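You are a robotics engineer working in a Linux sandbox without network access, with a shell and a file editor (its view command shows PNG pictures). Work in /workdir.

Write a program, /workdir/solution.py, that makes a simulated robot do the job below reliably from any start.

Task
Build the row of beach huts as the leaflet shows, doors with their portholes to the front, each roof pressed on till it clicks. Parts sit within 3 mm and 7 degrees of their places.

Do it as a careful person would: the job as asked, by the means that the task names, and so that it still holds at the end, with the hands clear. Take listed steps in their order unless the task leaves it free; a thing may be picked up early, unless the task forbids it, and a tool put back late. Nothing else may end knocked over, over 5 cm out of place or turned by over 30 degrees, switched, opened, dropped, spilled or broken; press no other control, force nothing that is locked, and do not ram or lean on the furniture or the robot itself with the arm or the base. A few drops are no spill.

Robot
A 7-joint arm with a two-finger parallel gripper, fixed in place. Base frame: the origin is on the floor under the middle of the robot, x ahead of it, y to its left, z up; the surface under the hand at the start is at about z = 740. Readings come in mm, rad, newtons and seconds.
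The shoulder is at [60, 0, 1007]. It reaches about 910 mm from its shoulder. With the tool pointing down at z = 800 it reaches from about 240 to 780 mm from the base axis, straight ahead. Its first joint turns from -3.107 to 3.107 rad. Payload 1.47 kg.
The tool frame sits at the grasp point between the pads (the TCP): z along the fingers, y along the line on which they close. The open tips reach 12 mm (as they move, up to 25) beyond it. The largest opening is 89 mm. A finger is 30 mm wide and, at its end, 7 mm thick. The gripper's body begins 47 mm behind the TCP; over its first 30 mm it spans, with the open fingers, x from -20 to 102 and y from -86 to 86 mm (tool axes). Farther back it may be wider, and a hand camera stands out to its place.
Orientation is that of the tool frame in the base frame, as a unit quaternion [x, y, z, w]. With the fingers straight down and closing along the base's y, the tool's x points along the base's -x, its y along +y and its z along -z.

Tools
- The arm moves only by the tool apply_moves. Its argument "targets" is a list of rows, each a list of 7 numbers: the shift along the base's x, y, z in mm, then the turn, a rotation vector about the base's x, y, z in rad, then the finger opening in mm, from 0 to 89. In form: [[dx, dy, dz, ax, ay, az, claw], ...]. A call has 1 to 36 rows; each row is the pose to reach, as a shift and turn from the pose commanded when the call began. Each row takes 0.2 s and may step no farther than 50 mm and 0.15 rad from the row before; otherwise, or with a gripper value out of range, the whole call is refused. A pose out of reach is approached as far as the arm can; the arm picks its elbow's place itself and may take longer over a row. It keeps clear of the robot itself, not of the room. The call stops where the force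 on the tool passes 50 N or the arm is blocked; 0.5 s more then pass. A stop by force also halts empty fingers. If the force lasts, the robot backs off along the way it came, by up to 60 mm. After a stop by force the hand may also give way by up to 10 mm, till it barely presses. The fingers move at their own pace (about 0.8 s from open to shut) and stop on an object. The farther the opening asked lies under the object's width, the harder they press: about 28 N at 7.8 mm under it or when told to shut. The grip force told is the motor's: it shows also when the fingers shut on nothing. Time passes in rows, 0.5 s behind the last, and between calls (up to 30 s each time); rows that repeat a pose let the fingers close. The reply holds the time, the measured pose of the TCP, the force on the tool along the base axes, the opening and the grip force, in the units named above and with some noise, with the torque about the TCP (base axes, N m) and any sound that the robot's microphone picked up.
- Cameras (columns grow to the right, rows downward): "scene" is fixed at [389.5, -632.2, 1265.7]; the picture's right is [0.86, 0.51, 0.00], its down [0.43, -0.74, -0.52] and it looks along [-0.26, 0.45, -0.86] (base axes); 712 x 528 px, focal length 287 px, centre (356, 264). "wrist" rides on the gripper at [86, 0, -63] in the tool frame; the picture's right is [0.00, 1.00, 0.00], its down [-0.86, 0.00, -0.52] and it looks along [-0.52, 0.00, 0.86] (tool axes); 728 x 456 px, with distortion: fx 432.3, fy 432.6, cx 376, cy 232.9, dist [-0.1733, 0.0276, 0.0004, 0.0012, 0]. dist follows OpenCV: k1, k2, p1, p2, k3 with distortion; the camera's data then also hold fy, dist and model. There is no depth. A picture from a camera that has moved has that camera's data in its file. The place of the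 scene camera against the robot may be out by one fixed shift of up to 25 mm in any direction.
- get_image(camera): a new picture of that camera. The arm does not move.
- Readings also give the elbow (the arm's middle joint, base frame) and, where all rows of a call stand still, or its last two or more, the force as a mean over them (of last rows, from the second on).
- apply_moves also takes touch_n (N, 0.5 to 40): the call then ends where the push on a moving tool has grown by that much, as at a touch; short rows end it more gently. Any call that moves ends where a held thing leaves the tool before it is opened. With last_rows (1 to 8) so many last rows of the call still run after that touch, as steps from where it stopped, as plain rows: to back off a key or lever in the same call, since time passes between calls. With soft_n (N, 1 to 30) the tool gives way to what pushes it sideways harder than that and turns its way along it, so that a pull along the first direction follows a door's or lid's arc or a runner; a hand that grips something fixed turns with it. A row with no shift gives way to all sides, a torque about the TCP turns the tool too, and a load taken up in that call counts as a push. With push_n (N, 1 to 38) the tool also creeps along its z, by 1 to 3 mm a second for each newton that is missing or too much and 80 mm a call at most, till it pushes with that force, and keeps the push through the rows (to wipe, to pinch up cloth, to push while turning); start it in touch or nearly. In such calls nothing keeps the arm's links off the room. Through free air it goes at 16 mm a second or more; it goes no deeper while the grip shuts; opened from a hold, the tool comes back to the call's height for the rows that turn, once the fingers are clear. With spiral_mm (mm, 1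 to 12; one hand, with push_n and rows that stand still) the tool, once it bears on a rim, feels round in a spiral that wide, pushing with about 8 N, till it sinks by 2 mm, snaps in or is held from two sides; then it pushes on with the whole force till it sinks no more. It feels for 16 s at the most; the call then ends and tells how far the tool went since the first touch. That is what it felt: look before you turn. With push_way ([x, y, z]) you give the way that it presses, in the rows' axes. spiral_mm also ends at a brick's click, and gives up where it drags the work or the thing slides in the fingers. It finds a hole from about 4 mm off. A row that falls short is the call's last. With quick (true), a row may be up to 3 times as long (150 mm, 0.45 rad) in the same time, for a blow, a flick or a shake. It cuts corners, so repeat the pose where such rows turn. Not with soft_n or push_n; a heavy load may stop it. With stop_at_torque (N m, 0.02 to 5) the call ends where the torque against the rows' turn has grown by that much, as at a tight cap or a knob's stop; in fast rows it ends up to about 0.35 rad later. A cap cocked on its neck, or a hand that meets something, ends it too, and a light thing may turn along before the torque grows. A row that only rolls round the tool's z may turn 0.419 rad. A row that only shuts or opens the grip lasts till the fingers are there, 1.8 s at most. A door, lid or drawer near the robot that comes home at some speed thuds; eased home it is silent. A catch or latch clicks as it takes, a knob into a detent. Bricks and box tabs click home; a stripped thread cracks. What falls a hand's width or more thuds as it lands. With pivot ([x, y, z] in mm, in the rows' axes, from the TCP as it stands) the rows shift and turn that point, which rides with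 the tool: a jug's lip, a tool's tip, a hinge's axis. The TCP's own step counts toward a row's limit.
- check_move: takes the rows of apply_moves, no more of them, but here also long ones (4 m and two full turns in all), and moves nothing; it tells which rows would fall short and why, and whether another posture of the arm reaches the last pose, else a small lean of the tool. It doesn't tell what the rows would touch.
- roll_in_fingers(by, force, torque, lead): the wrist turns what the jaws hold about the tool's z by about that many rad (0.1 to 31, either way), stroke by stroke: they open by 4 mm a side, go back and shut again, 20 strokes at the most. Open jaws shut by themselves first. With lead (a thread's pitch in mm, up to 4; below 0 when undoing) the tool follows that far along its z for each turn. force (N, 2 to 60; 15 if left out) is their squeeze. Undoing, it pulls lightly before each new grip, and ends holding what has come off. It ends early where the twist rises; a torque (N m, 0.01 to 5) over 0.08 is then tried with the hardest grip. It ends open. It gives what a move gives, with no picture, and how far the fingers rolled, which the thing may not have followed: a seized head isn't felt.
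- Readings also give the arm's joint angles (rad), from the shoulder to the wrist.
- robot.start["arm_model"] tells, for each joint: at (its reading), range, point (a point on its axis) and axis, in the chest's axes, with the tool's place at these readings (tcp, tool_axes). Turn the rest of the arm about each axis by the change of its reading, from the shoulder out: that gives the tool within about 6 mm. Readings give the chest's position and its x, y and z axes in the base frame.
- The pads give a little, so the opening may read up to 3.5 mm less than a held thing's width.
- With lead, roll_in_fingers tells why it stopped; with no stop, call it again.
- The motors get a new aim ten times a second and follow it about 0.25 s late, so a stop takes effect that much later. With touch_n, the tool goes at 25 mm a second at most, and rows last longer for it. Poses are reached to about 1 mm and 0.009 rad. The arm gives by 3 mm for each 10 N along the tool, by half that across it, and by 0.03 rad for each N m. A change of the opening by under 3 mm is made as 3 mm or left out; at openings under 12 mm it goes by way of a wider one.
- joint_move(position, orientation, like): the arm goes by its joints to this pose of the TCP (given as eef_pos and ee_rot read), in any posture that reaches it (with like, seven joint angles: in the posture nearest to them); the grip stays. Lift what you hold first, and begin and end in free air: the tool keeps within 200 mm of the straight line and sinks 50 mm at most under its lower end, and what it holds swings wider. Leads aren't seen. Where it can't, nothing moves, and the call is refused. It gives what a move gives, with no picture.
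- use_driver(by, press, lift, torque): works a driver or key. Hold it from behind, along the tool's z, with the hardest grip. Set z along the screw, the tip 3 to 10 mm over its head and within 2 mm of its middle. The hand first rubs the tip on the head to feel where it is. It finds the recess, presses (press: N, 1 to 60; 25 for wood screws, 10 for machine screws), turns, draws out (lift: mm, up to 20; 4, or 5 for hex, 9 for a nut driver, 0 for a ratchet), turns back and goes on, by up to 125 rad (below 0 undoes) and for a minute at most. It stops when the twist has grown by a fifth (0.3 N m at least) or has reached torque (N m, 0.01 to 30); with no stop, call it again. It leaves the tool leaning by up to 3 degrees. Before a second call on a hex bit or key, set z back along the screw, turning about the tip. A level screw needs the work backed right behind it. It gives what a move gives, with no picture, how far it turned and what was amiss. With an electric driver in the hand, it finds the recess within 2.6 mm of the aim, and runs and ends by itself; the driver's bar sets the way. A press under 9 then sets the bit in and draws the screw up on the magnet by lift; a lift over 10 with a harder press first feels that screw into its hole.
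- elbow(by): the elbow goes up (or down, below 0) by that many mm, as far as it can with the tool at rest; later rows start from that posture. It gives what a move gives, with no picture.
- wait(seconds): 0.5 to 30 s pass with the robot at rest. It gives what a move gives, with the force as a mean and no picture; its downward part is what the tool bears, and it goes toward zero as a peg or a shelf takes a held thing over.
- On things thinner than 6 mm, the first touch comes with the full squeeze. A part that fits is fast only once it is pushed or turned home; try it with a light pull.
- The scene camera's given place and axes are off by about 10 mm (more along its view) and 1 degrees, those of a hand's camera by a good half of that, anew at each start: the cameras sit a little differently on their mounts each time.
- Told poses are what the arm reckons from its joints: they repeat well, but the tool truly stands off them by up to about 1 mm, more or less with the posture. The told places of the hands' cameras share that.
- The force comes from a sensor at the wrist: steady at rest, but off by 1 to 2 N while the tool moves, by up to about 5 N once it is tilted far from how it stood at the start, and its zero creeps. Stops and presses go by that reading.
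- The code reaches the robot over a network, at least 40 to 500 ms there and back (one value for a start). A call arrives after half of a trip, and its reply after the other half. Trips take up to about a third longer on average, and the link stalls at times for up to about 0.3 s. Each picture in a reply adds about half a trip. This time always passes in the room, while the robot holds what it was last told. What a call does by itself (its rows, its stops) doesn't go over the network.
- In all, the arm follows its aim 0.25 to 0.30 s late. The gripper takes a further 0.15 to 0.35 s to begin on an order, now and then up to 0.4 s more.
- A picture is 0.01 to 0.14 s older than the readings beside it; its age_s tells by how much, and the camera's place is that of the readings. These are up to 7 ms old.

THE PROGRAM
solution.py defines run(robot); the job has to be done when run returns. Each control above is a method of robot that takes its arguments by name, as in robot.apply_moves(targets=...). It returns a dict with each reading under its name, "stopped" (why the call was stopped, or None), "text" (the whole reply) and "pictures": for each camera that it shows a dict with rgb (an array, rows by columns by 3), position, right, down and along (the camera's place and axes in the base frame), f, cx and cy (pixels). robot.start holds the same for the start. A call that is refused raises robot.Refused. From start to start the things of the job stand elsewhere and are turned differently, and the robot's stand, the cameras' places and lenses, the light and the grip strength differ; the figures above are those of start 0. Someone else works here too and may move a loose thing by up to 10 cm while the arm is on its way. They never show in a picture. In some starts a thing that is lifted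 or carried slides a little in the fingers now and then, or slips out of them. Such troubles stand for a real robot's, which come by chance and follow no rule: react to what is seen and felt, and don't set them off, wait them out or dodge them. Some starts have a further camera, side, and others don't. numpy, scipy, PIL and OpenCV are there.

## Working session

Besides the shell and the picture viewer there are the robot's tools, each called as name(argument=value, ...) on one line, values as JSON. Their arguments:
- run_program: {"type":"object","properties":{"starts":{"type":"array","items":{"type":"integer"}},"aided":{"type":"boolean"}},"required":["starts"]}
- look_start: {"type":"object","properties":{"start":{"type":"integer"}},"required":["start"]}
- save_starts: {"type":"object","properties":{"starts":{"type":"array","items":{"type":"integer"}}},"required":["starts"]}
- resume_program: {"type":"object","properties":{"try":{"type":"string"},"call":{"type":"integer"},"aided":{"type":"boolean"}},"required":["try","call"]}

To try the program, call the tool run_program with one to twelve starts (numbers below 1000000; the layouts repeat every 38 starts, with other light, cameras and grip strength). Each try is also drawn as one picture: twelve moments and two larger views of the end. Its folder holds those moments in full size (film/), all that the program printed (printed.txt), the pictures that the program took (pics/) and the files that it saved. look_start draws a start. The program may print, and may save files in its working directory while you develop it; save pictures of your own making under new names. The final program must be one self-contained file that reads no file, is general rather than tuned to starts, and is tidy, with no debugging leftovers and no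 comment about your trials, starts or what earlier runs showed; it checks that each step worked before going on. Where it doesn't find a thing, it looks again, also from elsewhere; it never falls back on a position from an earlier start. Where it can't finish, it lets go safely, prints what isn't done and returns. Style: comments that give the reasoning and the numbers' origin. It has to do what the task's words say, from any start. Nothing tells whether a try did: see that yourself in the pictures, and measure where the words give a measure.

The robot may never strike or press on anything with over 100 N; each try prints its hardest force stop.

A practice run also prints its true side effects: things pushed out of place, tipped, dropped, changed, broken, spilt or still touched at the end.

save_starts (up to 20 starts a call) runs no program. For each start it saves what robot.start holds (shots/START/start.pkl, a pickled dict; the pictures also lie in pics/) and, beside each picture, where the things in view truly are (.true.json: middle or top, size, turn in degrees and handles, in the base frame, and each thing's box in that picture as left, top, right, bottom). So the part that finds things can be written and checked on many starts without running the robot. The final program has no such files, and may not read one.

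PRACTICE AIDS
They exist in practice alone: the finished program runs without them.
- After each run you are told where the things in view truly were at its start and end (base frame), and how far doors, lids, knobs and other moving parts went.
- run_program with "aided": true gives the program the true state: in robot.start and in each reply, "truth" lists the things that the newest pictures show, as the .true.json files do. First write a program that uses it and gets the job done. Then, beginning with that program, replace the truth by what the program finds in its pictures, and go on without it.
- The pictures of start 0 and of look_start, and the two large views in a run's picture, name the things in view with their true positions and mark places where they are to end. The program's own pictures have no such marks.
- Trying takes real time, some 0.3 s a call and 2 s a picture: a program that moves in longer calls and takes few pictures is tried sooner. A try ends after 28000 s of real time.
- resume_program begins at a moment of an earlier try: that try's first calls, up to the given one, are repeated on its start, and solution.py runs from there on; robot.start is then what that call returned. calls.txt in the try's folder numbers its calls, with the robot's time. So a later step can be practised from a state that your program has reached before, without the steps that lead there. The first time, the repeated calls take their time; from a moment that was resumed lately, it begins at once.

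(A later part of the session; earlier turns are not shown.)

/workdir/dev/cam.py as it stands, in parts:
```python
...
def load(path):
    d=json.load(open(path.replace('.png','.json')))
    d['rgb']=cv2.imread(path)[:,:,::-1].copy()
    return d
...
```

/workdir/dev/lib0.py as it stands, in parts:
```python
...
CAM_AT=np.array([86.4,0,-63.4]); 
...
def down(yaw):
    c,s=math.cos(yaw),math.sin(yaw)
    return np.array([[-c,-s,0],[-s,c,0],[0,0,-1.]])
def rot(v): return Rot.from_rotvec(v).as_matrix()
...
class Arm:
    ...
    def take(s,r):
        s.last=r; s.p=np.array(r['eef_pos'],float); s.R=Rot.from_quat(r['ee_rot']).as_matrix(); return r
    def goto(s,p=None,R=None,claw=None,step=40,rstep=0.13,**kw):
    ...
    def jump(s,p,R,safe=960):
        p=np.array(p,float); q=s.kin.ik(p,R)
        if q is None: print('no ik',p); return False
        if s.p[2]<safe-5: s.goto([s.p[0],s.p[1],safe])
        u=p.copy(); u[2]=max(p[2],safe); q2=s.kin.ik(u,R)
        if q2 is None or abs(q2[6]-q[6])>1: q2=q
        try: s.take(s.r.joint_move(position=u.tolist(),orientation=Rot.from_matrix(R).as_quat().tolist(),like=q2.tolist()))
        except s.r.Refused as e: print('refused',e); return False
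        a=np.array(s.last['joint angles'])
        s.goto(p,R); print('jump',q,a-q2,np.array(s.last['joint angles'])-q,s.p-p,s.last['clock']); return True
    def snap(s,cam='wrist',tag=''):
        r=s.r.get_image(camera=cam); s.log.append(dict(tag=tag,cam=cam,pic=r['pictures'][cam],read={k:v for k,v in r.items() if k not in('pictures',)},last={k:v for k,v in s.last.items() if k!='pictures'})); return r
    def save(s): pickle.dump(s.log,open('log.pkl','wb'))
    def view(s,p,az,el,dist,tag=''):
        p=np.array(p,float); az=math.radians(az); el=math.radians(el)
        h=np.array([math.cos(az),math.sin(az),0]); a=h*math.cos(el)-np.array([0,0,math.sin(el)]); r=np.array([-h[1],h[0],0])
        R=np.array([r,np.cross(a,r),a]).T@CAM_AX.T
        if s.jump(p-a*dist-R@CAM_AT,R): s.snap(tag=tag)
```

View /workdir/v/a.png

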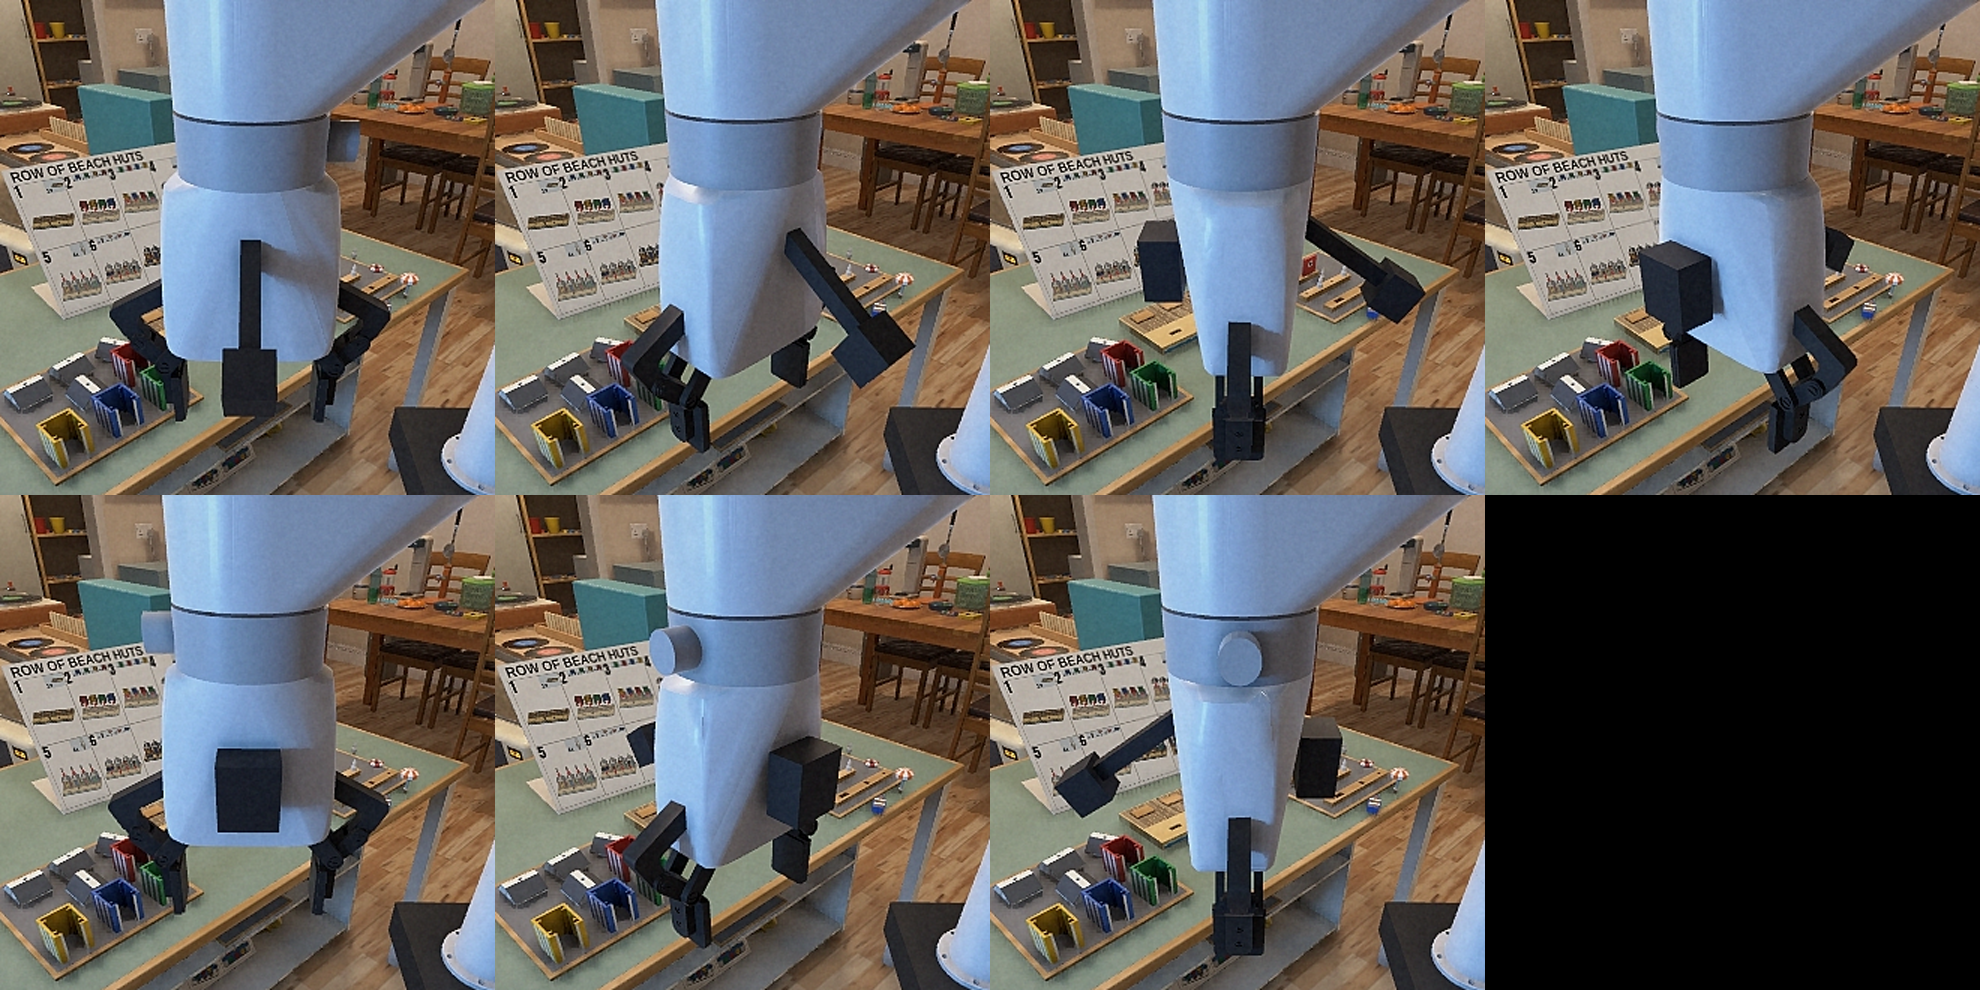

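View /workdir/v/b.png

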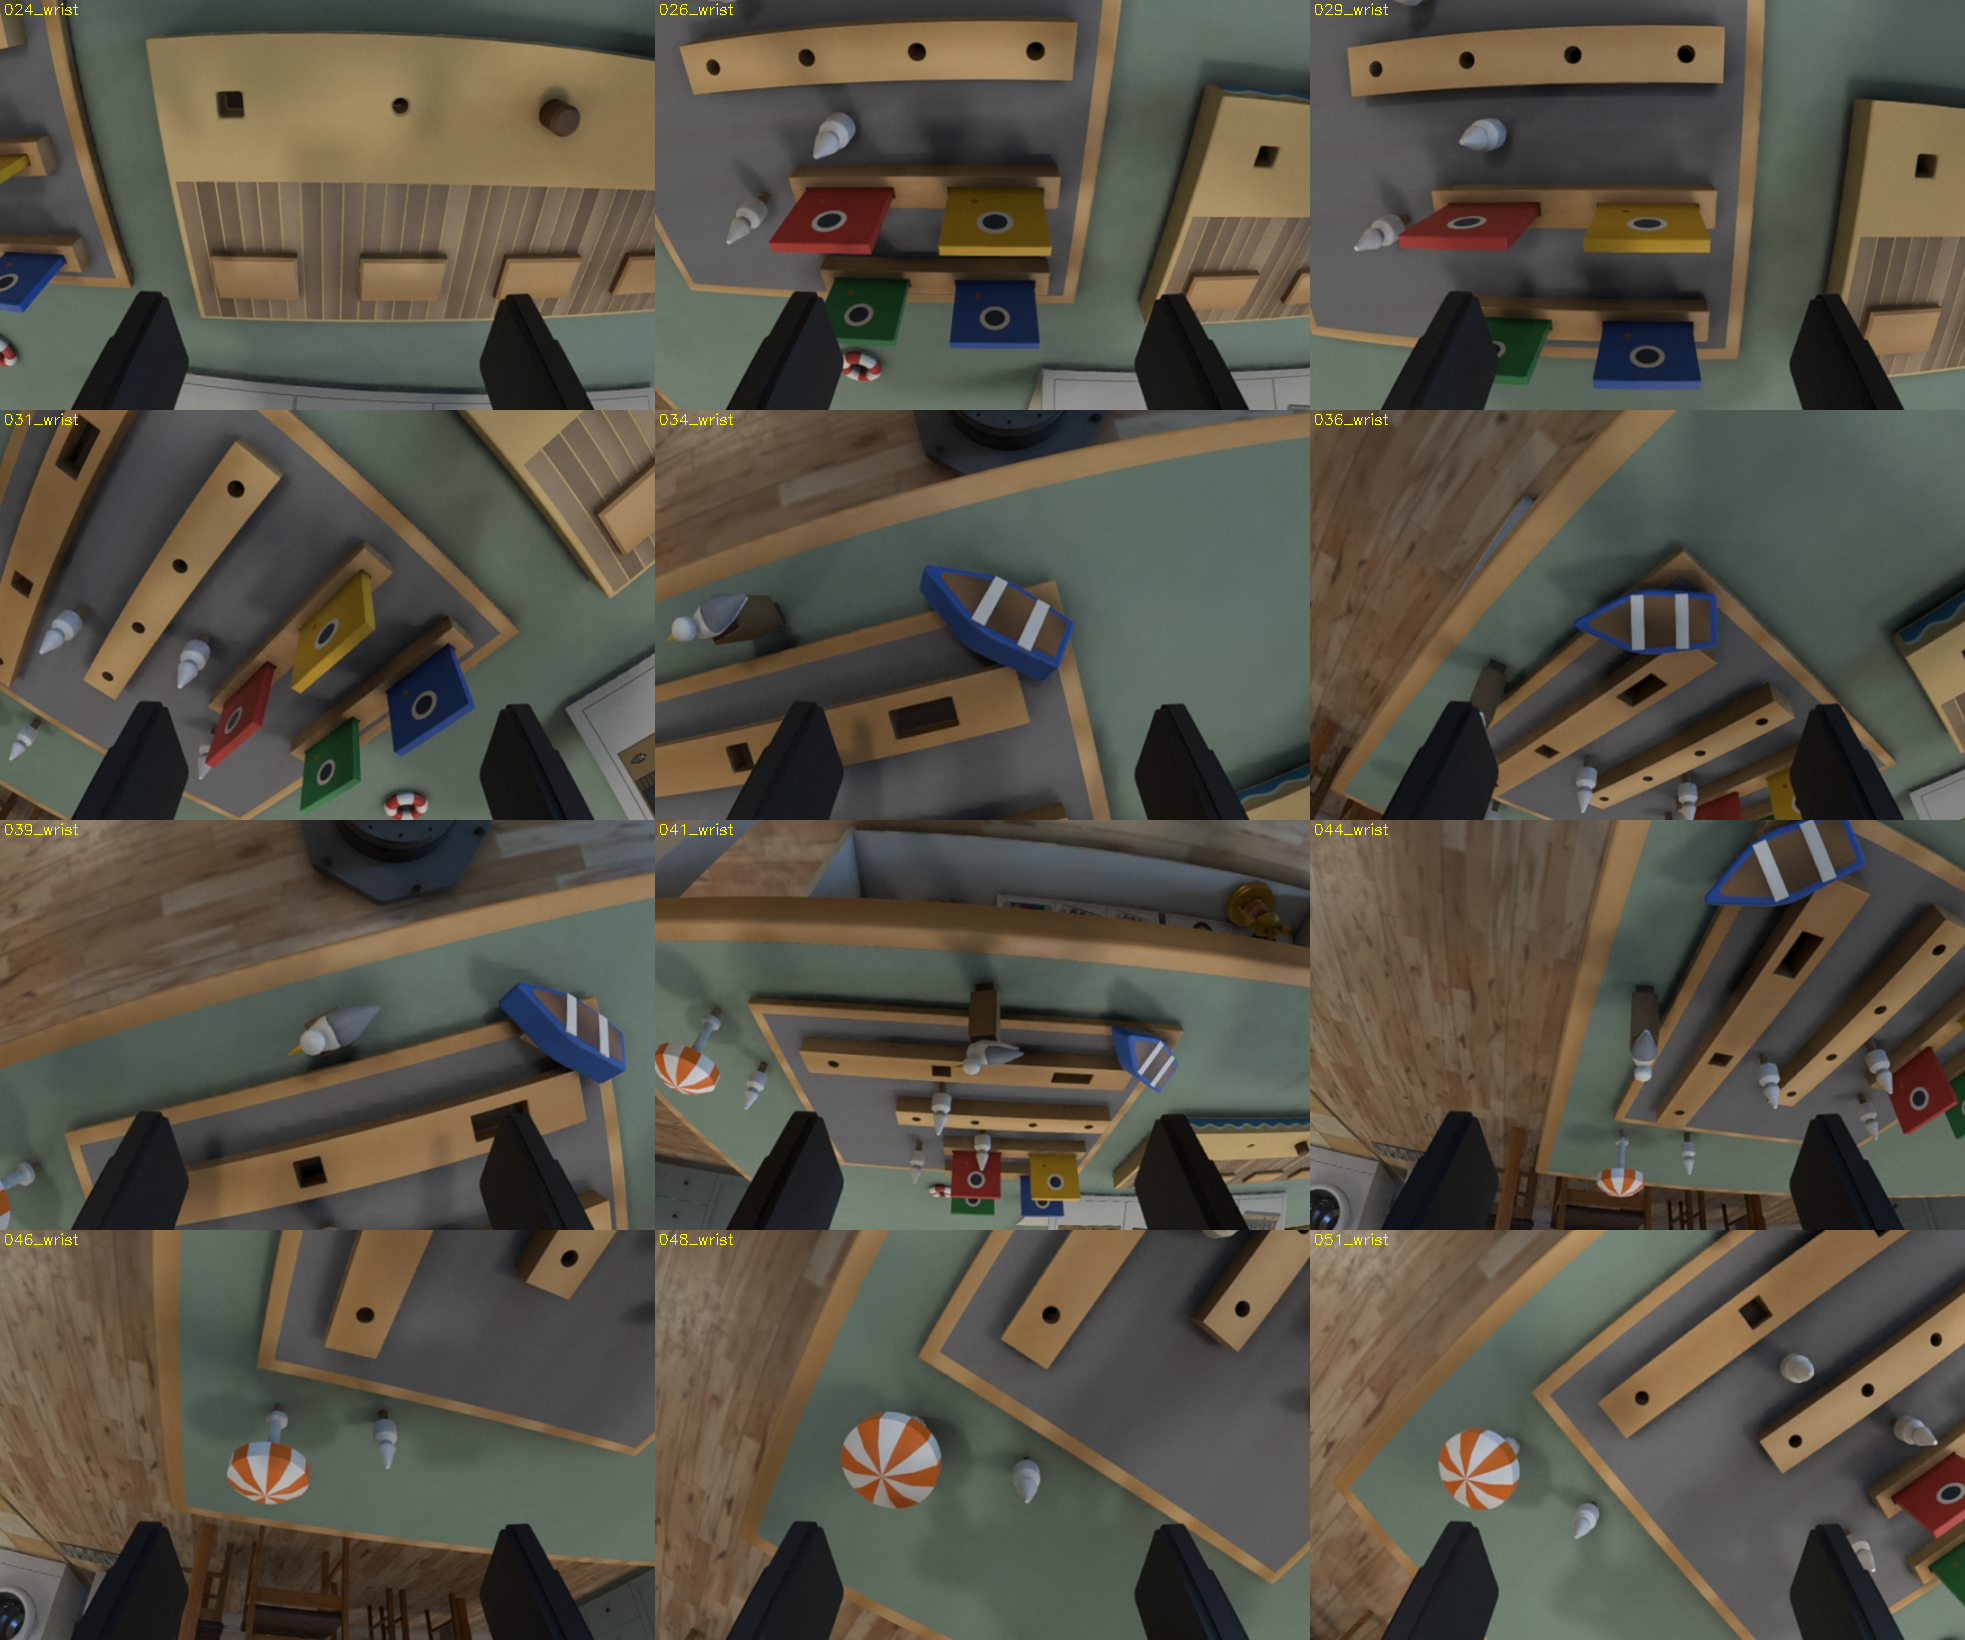

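```bash
cd /workdir; cat > /tmp/t.py <<'E'
import pickle,numpy as np,cv2
from scipy.spatial.transform import Rotation as Rot
np.set_printoptions(precision=2,suppress=True,linewidth=200)
L=pickle.load(open('runs/006_start6/log.pkl','rb'))
for e in L[7:]:
    r=e['last']; w=e['pic'];R=Rot.from_quat(r['ee_rot']).as_matrix()
    print(r['eef_pos'],r['ee_rot'],w['position'],R.T@(w['position']-r['eef_pos']),w['along']*1e3,w['right']*1e3, r['gripper_width'])
print(L[-1]['read'], L[-1]['last'].keys())
E
python3 /tmp/t.py
cat dev/lib0.py > solution.py; cat >> solution.py <<'E'
def run(robot):
    A=Arm(robot)
    c=robot.start['pictures']['scene']; o=np.array(c['position']); a=np.array(c['along']); d=np.array(c['down']); r=np.array(c['right'])
    R1=Rot.from_matrix(np.array([a,np.cross(d,a),d]).T).as_matrix()
    R2=R1@rot([0,0,math.pi/2])
    if A.jump(o+a*330+d*90,R2): A.snap('scene','side'); A.goto(o+a*330+d*90+r*60);A.snap('scene','side2')
    if A.jump(o+a*330+d*90,R1): A.snap('scene','front')
    A.goto(o+a*130+d*10)
    for w in (89,55,25,8):
        A.goto(claw=w); A.take(robot.wait(seconds=1)); A.snap('scene',f'w{w}')
    A.goto(o+a*330+d*90)
    A.goto(o+a*330+d*90,R2); A.goto(o+a*130+d*10);A.snap('scene','side8'); A.goto(o+a*330+d*90)
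    A.jump([400,-250,800],down(math.radians(100)))
    for w in (89,70,55,40,25,14,6,0):
        A.goto(claw=w); A.take(robot.wait(seconds=1)); 
        A.goto([400,-250,768 if w<60 else 762])
        f0=A.take(robot.wait(seconds=.5))['force']
        r=A.goto([400,-250,748],step=0.7,touch_n=3)
        r2=A.take(robot.wait(seconds=.5))
        print(w,r['stopped'],r['eef_pos'],f0,r['force'],r2['eef_pos'],r2['force'])
        if w==89: print(r['text'])
        A.goto([400,-250,780])
    A.save()
E
```

```text
[420.2, -250.3, 950.3] [0.764, -0.645, 0.0, 0.0] [ 434.  -335.9 1013.8] [ 86.7    0.75 -63.5 ] [ -86.2  508.9 -856.5] [-985.9 -167.4   -0.2] 88.8
[420.2, -250.3, 950.3] [0.764, -0.645, 0.0, 0.0] [ 434.  -335.9 1013.8] [ 86.7    0.75 -63.5 ] [ -86.2  508.9 -856.5] [-985.9 -167.4   -0.2] 70.0
[420.2, -250.3, 950.3] [0.764, -0.645, 0.0, 0.0] [ 434.  -335.9 1013.8] [ 86.7    0.75 -63.5 ] [ -86.2  508.9 -856.5] [-985.9 -167.4   -0.2] 54.8
[420.2, -250.3, 950.3] [0.764, -0.645, 0.0, 0.0] [ 434.  -335.9 1013.8] [ 86.7    0.75 -63.5 ] [ -86.2  508.9 -856.5] [-985.9 -167.4   -0.2] 40.0
[420.2, -250.3, 950.3] [0.764, -0.645, 0.0, 0.0] [ 434.  -335.9 1013.8] [ 86.7    0.75 -63.5 ] [ -86.2  508.9 -856.5] [-985.9 -167.4   -0.2] 24.8
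[420.2, -250.3, 950.3] [0.764, -0.645, 0.0, 0.0] [ 434.  -335.9 1013.8] [ 86.7    0.75 -63.5 ] [ -86.2  508.9 -856.5] [-985.9 -167.4   -0.2] 14.0
[420.2, -250.3, 950.3] [0.764, -0.645, 0.0, 0.0] [ 434.  -335.9 1013.8] [ 86.7    0.75 -63.5 ] [ -86.2  508.9 -856.5] [-985.9 -167.4   -0.2] 6.0
[420.2, -250.3, 950.3] [0.764, -0.645, 0.0, 0.0] [ 434.  -335.9 1013.8] [ 86.7    0.75 -63.5 ] [ -86.2  508.9 -856.5] [-985.9 -167.4   -0.2] 0.0
{'stopped': None, 'text': 'taken', 'taken': ''} dict_keys(['stopped', 'text', 'clock', 'eef_pos', 'ee_rot', 'force', 'mean force', 'moment', 'gripper_width', 'grip_force', 'joint angles', 'elbow', 'chest position', 'chest axes'])
```

run_program(starts=[6])

```text
start 6: the program ran to its end; ended at 114 s after 84 calls; force stops 0; side effects: none; picture: runs/007_start6/film.png
truly, at the start (base frame, mm): model beach middle [495.0, -430.0, 756.0], turned -136.0 degrees; red beach hut middle [606.0, -203.0, 774.0], turned -134.0 degrees; yellow hut door middle [293.0, -548.0, 775.0], turned -135.0 degrees; finial middle [139.0, -718.0, 760.0], turned -12.0 degrees; yellow beach hut middle [666.0, -16.0, 774.0], turned -134.0 degrees; blue hut door middle [336.0, -591.0, 775.0], turned -135.0 degrees; finial middle [226.0, -523.0, 770.0], turned -135.0 degrees; green beach hut middle [543.0, -142.0, 774.0], turned -134.0 degrees; red hut door middle [244.0, -598.0, 775.0], turned -135.0 degrees; finial middle [216.0, -567.0, 768.0], turned 84.0 degrees; blue beach hut middle [604.0, -79.0, 774.0], turned -134.0 degrees; green hut door middle [286.0, -640.0, 775.0], turned -135.0 degrees; finial middle [163.0, -587.0, 770.0], turned -135.0 degrees; rowing boat middle [119.0, -439.0, 751.0], turned -111.0 degrees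; gull post middle [316.0, -702.0, 768.0], turned -20.0 degrees; parasol middle [55.0, -512.0, 770.0], turned 6.0 degrees
truly, at the end (base frame, mm): model beach middle [495.0, -430.0, 756.0], turned -136.0 degrees; red beach hut middle [606.0, -203.0, 774.0], turned -134.0 degrees; yellow hut door middle [293.0, -548.0, 775.0], turned -135.0 degrees; yellow beach hut middle [666.0, -16.0, 774.0], turned -134.0 degrees; blue hut door middle [336.0, -591.0, 775.0], turned -135.0 degrees; green beach hut middle [543.0, -142.0, 774.0], turned -134.0 degrees; red hut door middle [244.0, -598.0, 775.0], turned -135.0 degrees; blue beach hut middle [604.0, -79.0, 774.0], turned -134.0 degrees; green hut door middle [286.0, -640.0, 775.0], turned -135.0 degrees; rowing boat middle [119.0, -439.0, 751.0], turned -111.0 degrees; gull post middle [316.0, -702.0, 768.0], turned -20.0 degrees; parasol middle [55.0, -512.0, 770.0], turned 6.0 degrees; lifebuoy middle [95.0, -644.0, 753.0], turned -30.0 degrees; hut roof middle [667.0, -140.0, 762.0], turned -134.0 degrees; hut roof middle [769.0, -139.0, 762.0], turned -43.0 degrees; hut roof middle [718.0, -205.0, 762.0], turned 143.0 degrees
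 as much as was asked; the commanded pose now lies on the row's line, as far along as the tool got [399.9, -250.5, 752.1] [0.0, 0.1, 0.2] [0.2, 0.1, 0.2] [400.0, -250.5, 752.1] [0.0, 0.1, 0.1]
clock: 50.3
eef_pos: [399.9, -250.5, 752.1]
ee_rot: [0.766, -0.643, 0.0, -0.001]
force: [0.2, 0.1, 0.2]
moment: [-0.01, 0.03, 0.0]
gripper_width: 88.8
grip_force: 0.1
joint angles: [-0.618, 0.272, -0.016, 2.426, 0.014, 0.443, 0.75]
elbow: [165.0, -76.0, 1275.1]
joints allow a turn about the tool's z of: [3.142, -4.538]
chest position: [0.1, 0.0, 1007.1]
chest axes: [[1.0, 0.0, 0.0], [0.0, 1.0, 0.0], [0.0, 0.0, 1.0]]
stopped in row 17: the force on the tool changed by as much as was asked; the commanded pose now lies on the row's line, as far along as the tool got
70 stopped in row 9: the force on the tool changed by as much as was asked; the commanded pose now lies on the row's line, as far along as the tool got [400.2, -249.7, 758.9] [-0.1, 0.1, 0.0] [0.3, 0.1, 0.8] [400.2, -249.7, 758.9] [0.1, 0.1, 0.6]
55 stopped in row 11: the force on the tool changed by as much as was asked; the commanded pose now lies on the row's line, as far along as the tool got [400.3, -250.1, 762.0] [0.1, 0.0, 0.2] [0.2, -0.1, 0.4] [400.3, -250.2, 762.1] [-0.2, 0.2, 0.4]
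40 stopped in row 7: the force on the tool changed by as much as was asked; the commanded pose now lies on the row's line, as far along as the tool got [400.3, -249.9, 764.1] [-0.1, 0.0, 0.3] [-0.1, 0.0, 0.3] [400.2, -249.8, 764.1] [0.2, 0.0, 0.4]
25 stopped in row 7: the force on the tool changed by as much as was asked; the commanded pose now lies on the row's line, as far along as the tool got [400.3, -249.6, 765.0] [-0.1, -0.1, 0.0] [-0.1, 0.0, 0.5] [400.3, -249.6, 765.0] [0.1, 0.0, 0.2]
14 stopped in row 7: the force on the tool changed by as much as was asked; the commanded pose now lies on the row's line, as far along as the tool got [400.2, -249.5, 765.3] [0.0, 0.2, 0.3] [-0.2, 0.1, 0.3] [400.2, -249.5, 765.3] [0.0, 0.2, 0.4]
6 stopped in row 7: the force on the tool changed by as much as was asked; the commanded pose now lies on the row's line, as far along as the tool got [400.0, -250.3, 765.1] [-0.1, 0.3, 0.1] [0.2, 0.1, 0.5] [400.1, -250.3, 765.1] [0.3, -0.3, 0.3]
0 stopped in row 8: the force on the tool changed by as much as was asked; the commanded pose now lies on the row's line, as far along as the tool got [400.1, -250.0, 764.2] [-0.1, -0.2, 0.0] [-0.1, -0.1, 0.4] [400.0, -250.0, 764.2] [-0.1, 0.0, 0.1]
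```

```bash
cd /workdir
cat > /tmp/t.py <<'E'
import pickle,numpy as np,cv2
from scipy.spatial.transform import Rotation as Rot
np.set_printoptions(precision=2,suppress=True,linewidth=200)
L=pickle.load(open('runs/007_start6/log.pkl','rb'))
ims=[]
for e in L:
    r=e['last']; w=e['pic'];R=Rot.from_quat(r['ee_rot']).as_matrix(); p=np.array(r['eef_pos'])
    C=np.array([w['right'],w['down'],w['along']])
    print(e['tag'],C@(p-w['position']),(C@R).round(2).tolist(),r['gripper_width'])
    im=w['rgb'][:,:,::-1]
    im=np.clip((im/255.)**0.6*255,0,255).astype(np.uint8)[20:420,156:556].copy()
    ims.append(cv2.resize(im,None,fx=1.25,fy=1.25))
cv2.imwrite('v/a.png',np.vstack([np.hstack(ims[:4]),np.hstack(ims[4:])]))
E
python3 /tmp/t.py
```

```text
side [ -0.27  89.69 330.23] [[1.0, 0.0, -0.0], [0.0, 0.01, 1.0], [0.0, -1.0, 0.01]] 88.8
side2 [ 60.34  90.29 330.76] [[1.0, 0.0, -0.01], [0.01, 0.01, 1.0], [0.0, -1.0, 0.01]] 88.8
front [ -0.26  89.71 330.51] [[0.0, 1.0, -0.0], [-0.0, 0.0, 1.0], [1.0, -0.0, 0.0]] 88.8
w89 [  0.19   9.81 129.61] [[-0.0, 1.0, 0.0], [0.0, -0.0, 1.0], [1.0, 0.0, -0.0]] 88.8
w55 [  0.19   9.81 129.61] [[-0.0, 1.0, 0.0], [0.0, -0.0, 1.0], [1.0, 0.0, -0.0]] 54.8
w25 [  0.19   9.81 129.61] [[-0.0, 1.0, 0.0], [0.0, -0.0, 1.0], [1.0, 0.0, -0.0]] 24.8
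w8 [  0.19   9.81 129.61] [[-0.0, 1.0, 0.0], [0.0, -0.0, 1.0], [1.0, 0.0, -0.0]] 8.0
side8 [ -0.38  53.03 235.27] [[1.0, 0.0, -0.0], [0.0, -0.0, 1.0], [0.0, -1.0, -0.0]] 8.0
```

View /workdir/v/a.png

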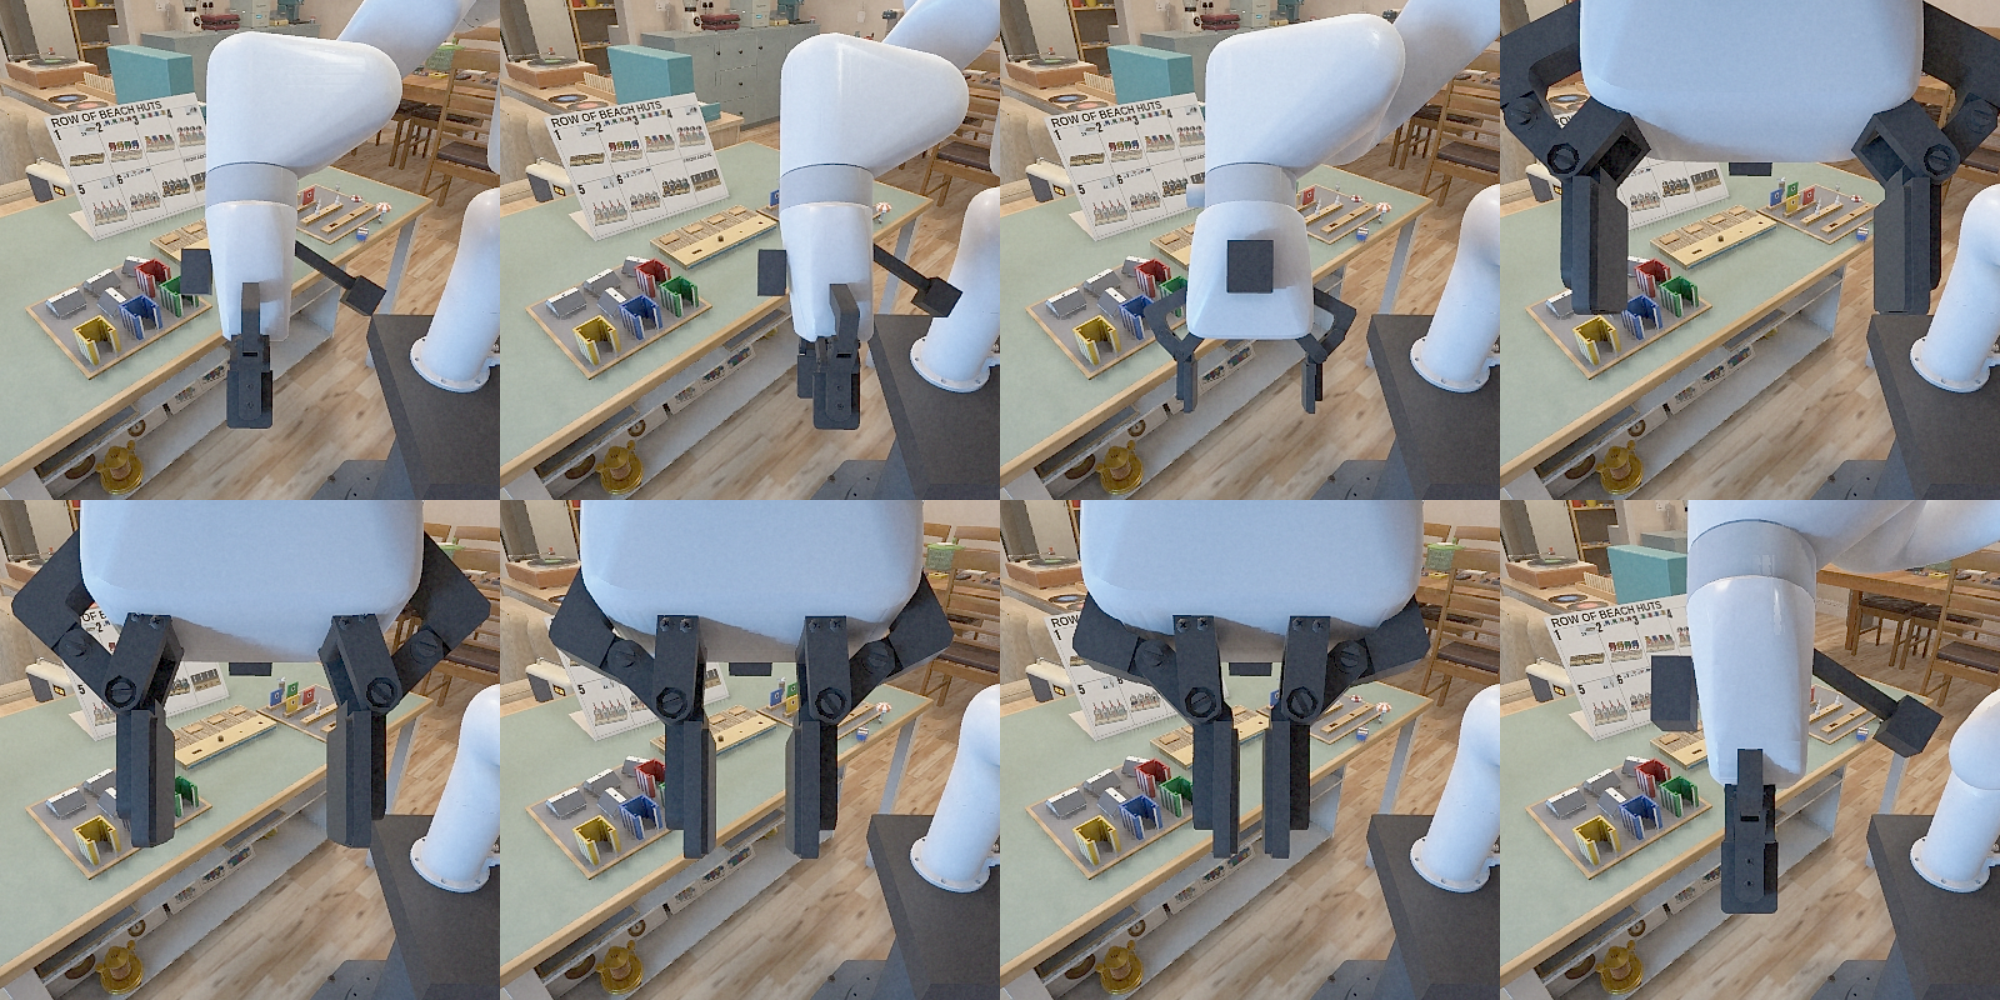

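```bash
cd /workdir
cat > /tmp/t.py <<'E'
import cv2,numpy as np
for s in range(38):
    im=cv2.imread(f'shots/{s}/pics/000_wrist.png').astype(np.float32); g=im.mean(2)
    gx=np.hypot(cv2.Sobel(g,5,1,0),cv2.Sobel(g,5,0,1)); b=cv2.GaussianBlur(g,(0,0),2); gb=np.hypot(cv2.Sobel(b,5,1,0),cv2.Sobel(b,5,0,1))
    k=gb>np.percentile(gb,98)
    print(s,'mean',im.mean((0,1)).round(),'sharp %.2f'%(np.percentile(gx,99.5)/np.percentile(gb,99.5)),'noise %.2f'%np.median(np.abs(g-b)),end=' | ' if s%2==0 else '\n')
E
python3 /tmp/t.py
```

```text
0 mean [107. 122. 126.] sharp 1.91 noise 1.30 | 1 mean [84. 92. 92.] sharp 2.23 noise 1.24
2 mean [79. 93. 99.] sharp 2.27 noise 1.57 | 3 mean [111. 121. 121.] sharp 1.99 noise 1.34
4 mean [ 84. 100. 106.] sharp 1.85 noise 2.03 | 5 mean [81. 89. 92.] sharp 2.14 noise 1.99
6 mean [111. 132. 137.] sharp 1.85 noise 0.75 | 7 mean [ 92. 108. 114.] sharp 2.09 noise 1.77
8 mean [82. 89. 90.] sharp 2.45 noise 1.28 | 9 mean [69. 80. 82.] sharp 2.33 noise 1.52
10 mean [113. 127. 133.] sharp 2.51 noise 1.18 | 11 mean [81. 87. 84.] sharp 2.35 noise 1.65
12 mean [60. 78. 86.] sharp 2.55 noise 0.71 | 13 mean [101. 110. 115.] sharp 2.46 noise 1.38
14 mean [75. 90. 96.] sharp 1.85 noise 0.90 | 15 mean [ 97. 113. 118.] sharp 2.48 noise 1.07
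16 mean [ 89.  98. 100.] sharp 2.45 noise 1.46 | 17 mean [ 93. 108. 118.] sharp 1.89 noise 1.14
18 mean [ 91. 105. 106.] sharp 1.93 noise 0.93 | 19 mean [ 92. 111. 114.] sharp 1.92 noise 0.92
20 mean [ 93. 109. 119.] sharp 2.37 noise 2.02 | 21 mean [101. 111. 118.] sharp 2.03 noise 1.33
22 mean [ 94. 110. 117.] sharp 2.14 noise 1.02 | 23 mean [ 98. 104. 102.] sharp 2.10 noise 1.72
24 mean [73. 81. 86.] sharp 2.26 noise 1.65 | 25 mean [74. 88. 93.] sharp 2.30 noise 0.83
26 mean [77. 88. 88.] sharp 2.30 noise 1.60 | 27 mean [116. 135. 131.] sharp 2.11 noise 1.39
28 mean [ 95. 110. 115.] sharp 2.04 noise 0.89 | 29 mean [ 98. 111. 117.] sharp 2.26 noise 1.35
30 mean [ 89. 102. 105.] sharp 2.27 noise 1.50 | 31 mean [100. 114. 120.] sharp 2.19 noise 1.67
32 mean [ 92. 105. 109.] sharp 2.54 noise 1.24 | 33 mean [ 93. 106. 108.] sharp 2.52 noise 1.02
34 mean [ 89. 103. 109.] sharp 1.90 noise 1.48 | 35 mean [86. 92. 95.] sharp 2.01 noise 0.97
36 mean [73. 83. 87.] sharp 1.85 noise 0.85 | 37 mean [82. 88. 91.] sharp 2.40 noise 1.75
```

```bash
cd /workdir; python3 - <<'E'
s=open('dev/lib0.py').read()
s=s.replace("""        if s.jump(p-a*dist-R@CAM_AT,R): s.snap(tag=tag)""","""        H=np.array([[x,y,z] for x,y,z in [(15,52,12),(-15,52,12),(15,-52,12),(-15,-52,12),(108,0,-60),(-54,0,-80),(0,86,-50),(0,-86,-50),(-40,0,-285),(40,0,-285)]])
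        while (p-a*dist+(H-CAM_AT)@R.T)[:,2].min()<812: dist+=5
        if s.jump(p-a*dist-R@CAM_AT,R,safe=900): s.snap(tag=tag)""").replace("print('jump',q,a-q2,np.array(s.last['joint angles'])-q,s.p-p,s.last['clock']); ","")
open('dev/lib0.py','w').write(s)
E
cat dev/lib0.py > solution.py; cat >> solution.py <<'E'
def run(robot):
    A=Arm(robot)
    T=robot.start['truth']; T=T['things'] if isinstance(T,dict) else T
    g=lambda n:[t for t in T if t['name']==n]
    b=g('model beach')[0]; c=np.array(b['centre']); y=b['yaw']; ex=np.array([math.cos(math.radians(y)),math.sin(math.radians(y)),0]); ey=np.array([-ex[1],ex[0],0])
    back=y+90
    for d,az,el,di in [(0,0,60,270),(0,25,70,250),(0,-25,45,260),(-75,0,60,150),(75,0,60,150),(-75,-60,60,170),(75,60,60,170),(-60,90,65,200),(60,-90,65,200),(-75,0,85,150),(75,0,85,150),(0,180,80,230)]:
        A.view(c+ex*d-ey*10,back+az,el,di,'base')
    for n in ['green beach hut','red beach hut','yellow hut door','rowing boat','gull post','parasol']:
        p=np.array(g(n)[0]['centre']); bear=math.degrees(math.atan2(p[1],p[0]))
        for az,el in [(15,75),(-50,50),(60,50),(-10,35)]: A.view(p,bear+az,el,110,n)
    for t in g('finial')[:3]:
        p=np.array(t['centre']); bear=math.degrees(math.atan2(p[1],p[0]))
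        for az,el in [(15,75),(-50,50),(60,40)]: A.view(p,bear+az,el,110,'finial')
    p=np.array(g('blue beach hut')[0]['centre'])+ey*90-[0,0,12]; bear=math.degrees(math.atan2(p[1],p[0]))
    for az,el in [(15,70),(-50,50),(70,50),(-15,35)]: A.view(p,bear+az,el,130,'roof')
    p=np.array(g('red hut door')[0]['centre'])-ey*70+ex*20-[0,0,20]
    for az,el in [(15,70),(-50,60),(70,60)]: A.view(p,back+az,el,280,'tray')
    A.view(c+ey*230+[0,0,120],back+10,30,330,'leaflet')
    A.save()
E
```

```text
(no output)
```

run_program(starts=[32,10], aided=true)

```text
start 32: the program ran to its end; ended at 381 s after 201 calls; force stops 0; side effects: none; picture: runs/008_start32/film.png
truly, at the start (base frame, mm): model beach middle [475.0, -348.0, 756.0], turned -141.0 degrees; red beach hut middle [598.0, -104.0, 774.0], turned -137.0 degrees; yellow hut door middle [293.0, -477.0, 775.0], turned -135.0 degrees; finial middle [29.0, -549.0, 746.0], turned -142.0 degrees; yellow beach hut middle [667.0, 80.0, 774.0], turned -137.0 degrees; blue hut door middle [336.0, -520.0, 775.0], turned -135.0 degrees; finial middle [172.0, -462.0, 754.0], turned -136.0 degrees; green beach hut middle [539.0, -25.0, 774.0], turned -75.0 degrees; red hut door middle [244.0, -527.0, 775.0], turned -135.0 degrees; finial middle [235.0, -494.0, 768.0], turned 83.0 degrees; blue beach hut middle [603.0, 20.0, 774.0], turned -137.0 degrees; green hut door middle [286.0, -569.0, 775.0], turned -135.0 degrees; finial middle [180.0, -534.0, 768.0], turned -104.0 degrees; rowing boat middle [71.0, -541.0, 759.0], turned -138.0 degrees; gull post middle [2.0, -509.0, 752.0], turned 51.0 degrees; parasol middle [298.0, -668.0, 771.0], turned 15.0 degrees
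truly, at the end (base frame, mm): model beach middle [475.0, -348.0, 756.0], turned -141.0 degrees; red beach hut middle [598.0, -104.0, 774.0], turned -137.0 degrees; yellow hut door middle [293.0, -477.0, 775.0], turned -135.0 degrees; finial middle [29.0, -549.0, 746.0], turned -142.0 degrees; blue hut door middle [336.0, -520.0, 775.0], turned -135.0 degrees; finial middle [172.0, -462.0, 754.0], turned -136.0 degrees; red hut door middle [244.0, -527.0, 775.0], turned -135.0 degrees; finial middle [235.0, -494.0, 768.0], turned 83.0 degrees; green hut door middle [286.0, -569.0, 775.0], turned -135.0 degrees; finial middle [180.0, -534.0, 768.0], turned -104.0 degrees; rowing boat middle [71.0, -541.0, 759.0], turned -138.0 degrees; gull post middle [2.0, -509.0, 752.0], turned 51.0 degrees; parasol middle [298.0, -668.0, 771.0], turned 15.0 degrees; lifebuoy middle [245.0, -626.0, 753.0], turned 79.0 degrees; hut roof middle [786.0, -47.0, 762.0], turned -137.0 degrees; hut roof middle [722.0, -107.0, 762.0], turned -137.0 degrees
no ik [ 314.73 -688.63  830.98]

start 10: the program ran to its end; ended at 331 s after 178 calls; force stops 0; side effects: none; picture: runs/008_start10/film.png
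truly, at the start (base frame, mm): model beach middle [445.0, -430.0, 756.0], turned -130.0 degrees; red beach hut middle [555.0, -212.0, 774.0], turned -133.0 degrees; yellow hut door middle [257.0, -581.0, 775.0], turned -136.0 degrees; finial middle [262.0, -300.0, 760.0], turned -72.0 degrees; yellow beach hut middle [613.0, -24.0, 774.0], turned -133.0 degrees; blue hut door middle [299.0, -624.0, 775.0], turned -136.0 degrees; finial middle [138.0, -662.0, 768.0], turned -169.0 degrees; green beach hut middle [492.0, -152.0, 774.0], turned -133.0 degrees; red hut door middle [207.0, -630.0, 775.0], turned -136.0 degrees; finial middle [156.0, -567.0, 770.0], turned -144.0 degrees; blue beach hut middle [552.0, -88.0, 774.0], turned -133.0 degrees; green hut door middle [248.0, -673.0, 775.0], turned -136.0 degrees; finial middle [123.0, -587.0, 768.0], turned 162.0 degrees; rowing boat middle [105.0, -781.0, 753.0], turned 144.0 degrees; gull post middle [310.0, -653.0, 776.0], turned 58.0 degrees; parasol middle [138.0, -489.0, 778.0], turned 49.0 degrees
truly, at the end (base frame, mm): model beach middle [391.0, -355.0, 756.0], turned -130.0 degrees; red beach hut middle [555.0, -212.0, 774.0], turned -133.0 degrees; yellow hut door middle [257.0, -581.0, 775.0], turned -136.0 degrees; finial middle [262.0, -300.0, 760.0], turned -72.0 degrees; yellow beach hut middle [613.0, -24.0, 774.0], turned -133.0 degrees; blue hut door middle [299.0, -624.0, 775.0], turned -136.0 degrees; finial middle [138.0, -662.0, 768.0], turned -169.0 degrees; green beach hut middle [492.0, -152.0, 774.0], turned -133.0 degrees; red hut door middle [207.0, -630.0, 775.0], turned -136.0 degrees; finial middle [156.0, -567.0, 770.0], turned -144.0 degrees; blue beach hut middle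 [552.0, -88.0, 774.0], turned -133.0 degrees; green hut door middle [248.0, -673.0, 775.0], turned -136.0 degrees; finial middle [123.0, -587.0, 768.0], turned 162.0 degrees; rowing boat middle [105.0, -781.0, 753.0], turned 144.0 degrees; gull post middle [310.0, -653.0, 776.0], turned 58.0 degrees; parasol middle [138.0, -489.0, 778.0], turned 49.0 degrees
refused it found no way there; nothing moved
no ik [ 415.81 -503.41  830.38]
no ik [ 113.24 -800.73  832.3 ]
no ik [ 110.19 -775.31  826.25]
no ik [  97.87 -778.07  826.25]
no ik [ 328.05 -674.21  831.15]
no ik [ 149.97 -685.71  827.98]
```

```bash
cd /workdir; ls runs; ls runs/008*/ ; ls runs/008*/pics | head
```

```text
002_start1
004_start1
005_start1
006_start6
007_start6
008_start10
008_start32
runs/008_start10/:
calls.txt
film
film.png
log.pkl
pics
printed.txt
solution.py

runs/008_start32/:
calls.txt
film
film.png
log.pkl
pics
printed.txt
solution.py
runs/008_start10/pics:
000_scene.json
000_scene.png
000_side.json
000_side.png
000_wrist.json
000_wrist.png
003_wrist.json
003_wrist.png
007_wrist.json
```

```bash
cd /workdir
cat > dev/crops.py <<'E'
import pickle,sys,cv2,numpy as np
# crops.py log out cols half scale idx...
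L=pickle.load(open(sys.argv[1],'rb')); out,cols,h,sc=sys.argv[2],int(sys.argv[3]),int(sys.argv[4]),float(sys.argv[5])
ims=[]
for a in sys.argv[6:]:
    a=[int(x) for x in a.split(',')]; i=a[0]; u,v=a[1:] if len(a)>1 else (376,233)
    im=cv2.copyMakeBorder(L[i]['pic']['rgb'][:,:,::-1],h,h,h,h,0)[v:v+2*h,u:u+2*h]
    im=cv2.resize(im,None,fx=sc,fy=sc,interpolation=cv2.INTER_CUBIC); im=(255*np.clip(im/200.,0,1)**0.7).astype(np.uint8)
    cv2.putText(im,f"{i} {L[i]['tag']}",(3,14),0,0.5,(0,255,255),1); ims.append(im)
while len(ims)%cols: ims.append(ims[0]*0)
cv2.imwrite(out,np.vstack([np.hstack(ims[i:i+cols]) for i in range(0,len(ims),cols)]))
E
python3 - <<'E'
import pickle,numpy as np
from scipy.spatial.transform import Rotation as Rot
np.set_printoptions(precision=2,suppress=True,linewidth=200)
for s in (32,10):
    L=pickle.load(open(f'runs/008_start{s}/log.pkl','rb'))
    print([(i,e['tag'][:6]) for i,e in enumerate(L)])
    if s==32:
      for e in L[:14]:
        r=e['last']; w=e['pic'];R=Rot.from_quat(r['ee_rot']).as_matrix()
        C=np.array([w['right'],w['down'],w['along']]).T
        print(R.T@(w['position']-r['eef_pos']),Rot.from_matrix(R.T@C).as_rotvec()*1e3, np.array(r['joint angles']))
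E
python3 dev/crops.py runs/008_start32/log.pkl v/a.png 4 130 1.9 12 13 14 15 20 21 22 23
```

```text
[(0, 'base'), (1, 'base'), (2, 'base'), (3, 'base'), (4, 'base'), (5, 'base'), (6, 'base'), (7, 'base'), (8, 'base'), (9, 'base'), (10, 'base'), (11, 'base'), (12, 'green '), (13, 'green '), (14, 'green '), (15, 'green '), (16, 'red be'), (17, 'red be'), (18, 'red be'), (19, 'red be'), (20, 'yellow'), (21, 'yellow'), (22, 'yellow'), (23, 'yellow'), (24, 'rowing'), (25, 'rowing'), (26, 'rowing'), (27, 'rowing'), (28, 'gull p'), (29, 'gull p'), (30, 'gull p'), (31, 'gull p'), (32, 'paraso'), (33, 'paraso'), (34, 'paraso'), (35, 'finial'), (36, 'finial'), (37, 'finial'), (38, 'finial'), (39, 'finial'), (40, 'finial'), (41, 'finial'), (42, 'finial'), (43, 'finial'), (44, 'roof'), (45, 'roof'), (46, 'roof'), (47, 'roof'), (48, 'tray'), (49, 'tray'), (50, 'tray'), (51, 'leafle')]
[ 86.76  -0.71 -63.05] [-424.31 -428.39 1528.28] [-1.45  0.14  0.81  2.04 -0.12  1.03 -2.84]
[ 86.72  -0.75 -62.99] [-425.11 -426.08 1527.77] [-0.17  0.43 -0.61  1.7   0.18  1.28  2.77]
[ 86.31  -0.58 -63.52] [-426.21 -428.4  1527.85] [-0.38 -0.03 -0.15  2.33 -0.28  0.69 -2.14]
[ 87.    -0.85 -62.9 ] [-423.75 -425.79 1527.69] [-0.57  0.47  0.    1.83  0.01  0.86 -2.82]
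[ 86.88  -0.23 -63.15] [-424.09 -427.86 1528.27] [-1.58  0.55  0.82  1.93 -0.51  0.91 -2.75]
[ 86.03  -0.69 -63.22] [-427.88 -429.76 1527.54] [-0.57  0.42  0.    1.86  0.03  0.86 -1.8 ]
[ 86.89   0.45 -62.77] [-424.86 -424.77 1529.37] [-0.81  0.34 -0.03  1.99 -0.01  0.82  2.17]
[ 86.86   0.36 -62.99] [-425.08 -423.52 1527.28] [-0.53  0.38 -0.04  1.83 -0.11  0.96  1.97]
[ 85.41  -0.44 -63.4 ] [-427.51 -428.35 1528.13] [-0.88  0.29  0.04  1.98  0.13  0.87 -1.6 ]
[ 86.52  -0.57 -63.6 ] [-422.43 -426.81 1528.57] [-0.77  1.    0.27  0.93 -0.08  1.68 -2.8 ]
[ 86.71  -0.54 -62.86] [-424.81 -427.58 1530.03] [-1.31  1.03  0.86  1.13 -0.59  1.7  -2.78]
[ 85.67   0.33 -63.64] [-429.28 -423.97 1527.65] [-0.76  0.05  0.08  2.35 -0.2   0.39  0.39]
[ 87.11   0.12 -62.83] [-422.72 -423.67 1528.86] [ 0.46  0.56 -0.55  1.75  0.22  1.19  2.75]
[ 86.98  -1.07 -62.88] [-424.34 -428.63 1527.78] [ 0.03  0.2  -0.06  2.26 -0.19  0.59 -2.1 ]
[(0, 'base'), (1, 'base'), (2, 'base'), (3, 'base'), (4, 'base'), (5, 'base'), (6, 'base'), (7, 'base'), (8, 'base'), (9, 'base'), (10, 'green '), (11, 'green '), (12, 'green '), (13, 'green '), (14, 'red be'), (15, 'red be'), (16, 'red be'), (17, 'red be'), (18, 'yellow'), (19, 'yellow'), (20, 'yellow'), (21, 'yellow'), (22, 'rowing'), (23, 'gull p'), (24, 'gull p'), (25, 'gull p'), (26, 'paraso'), (27, 'paraso'), (28, 'paraso'), (29, 'paraso'), (30, 'finial'), (31, 'finial'), (32, 'finial'), (33, 'finial'), (34, 'finial'), (35, 'finial'), (36, 'finial'), (37, 'finial'), (38, 'roof'), (39, 'roof'), (40, 'roof'), (41, 'roof'), (42, 'tray'), (43, 'tray'), (44, 'tray'), (45, 'leafle')]
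```

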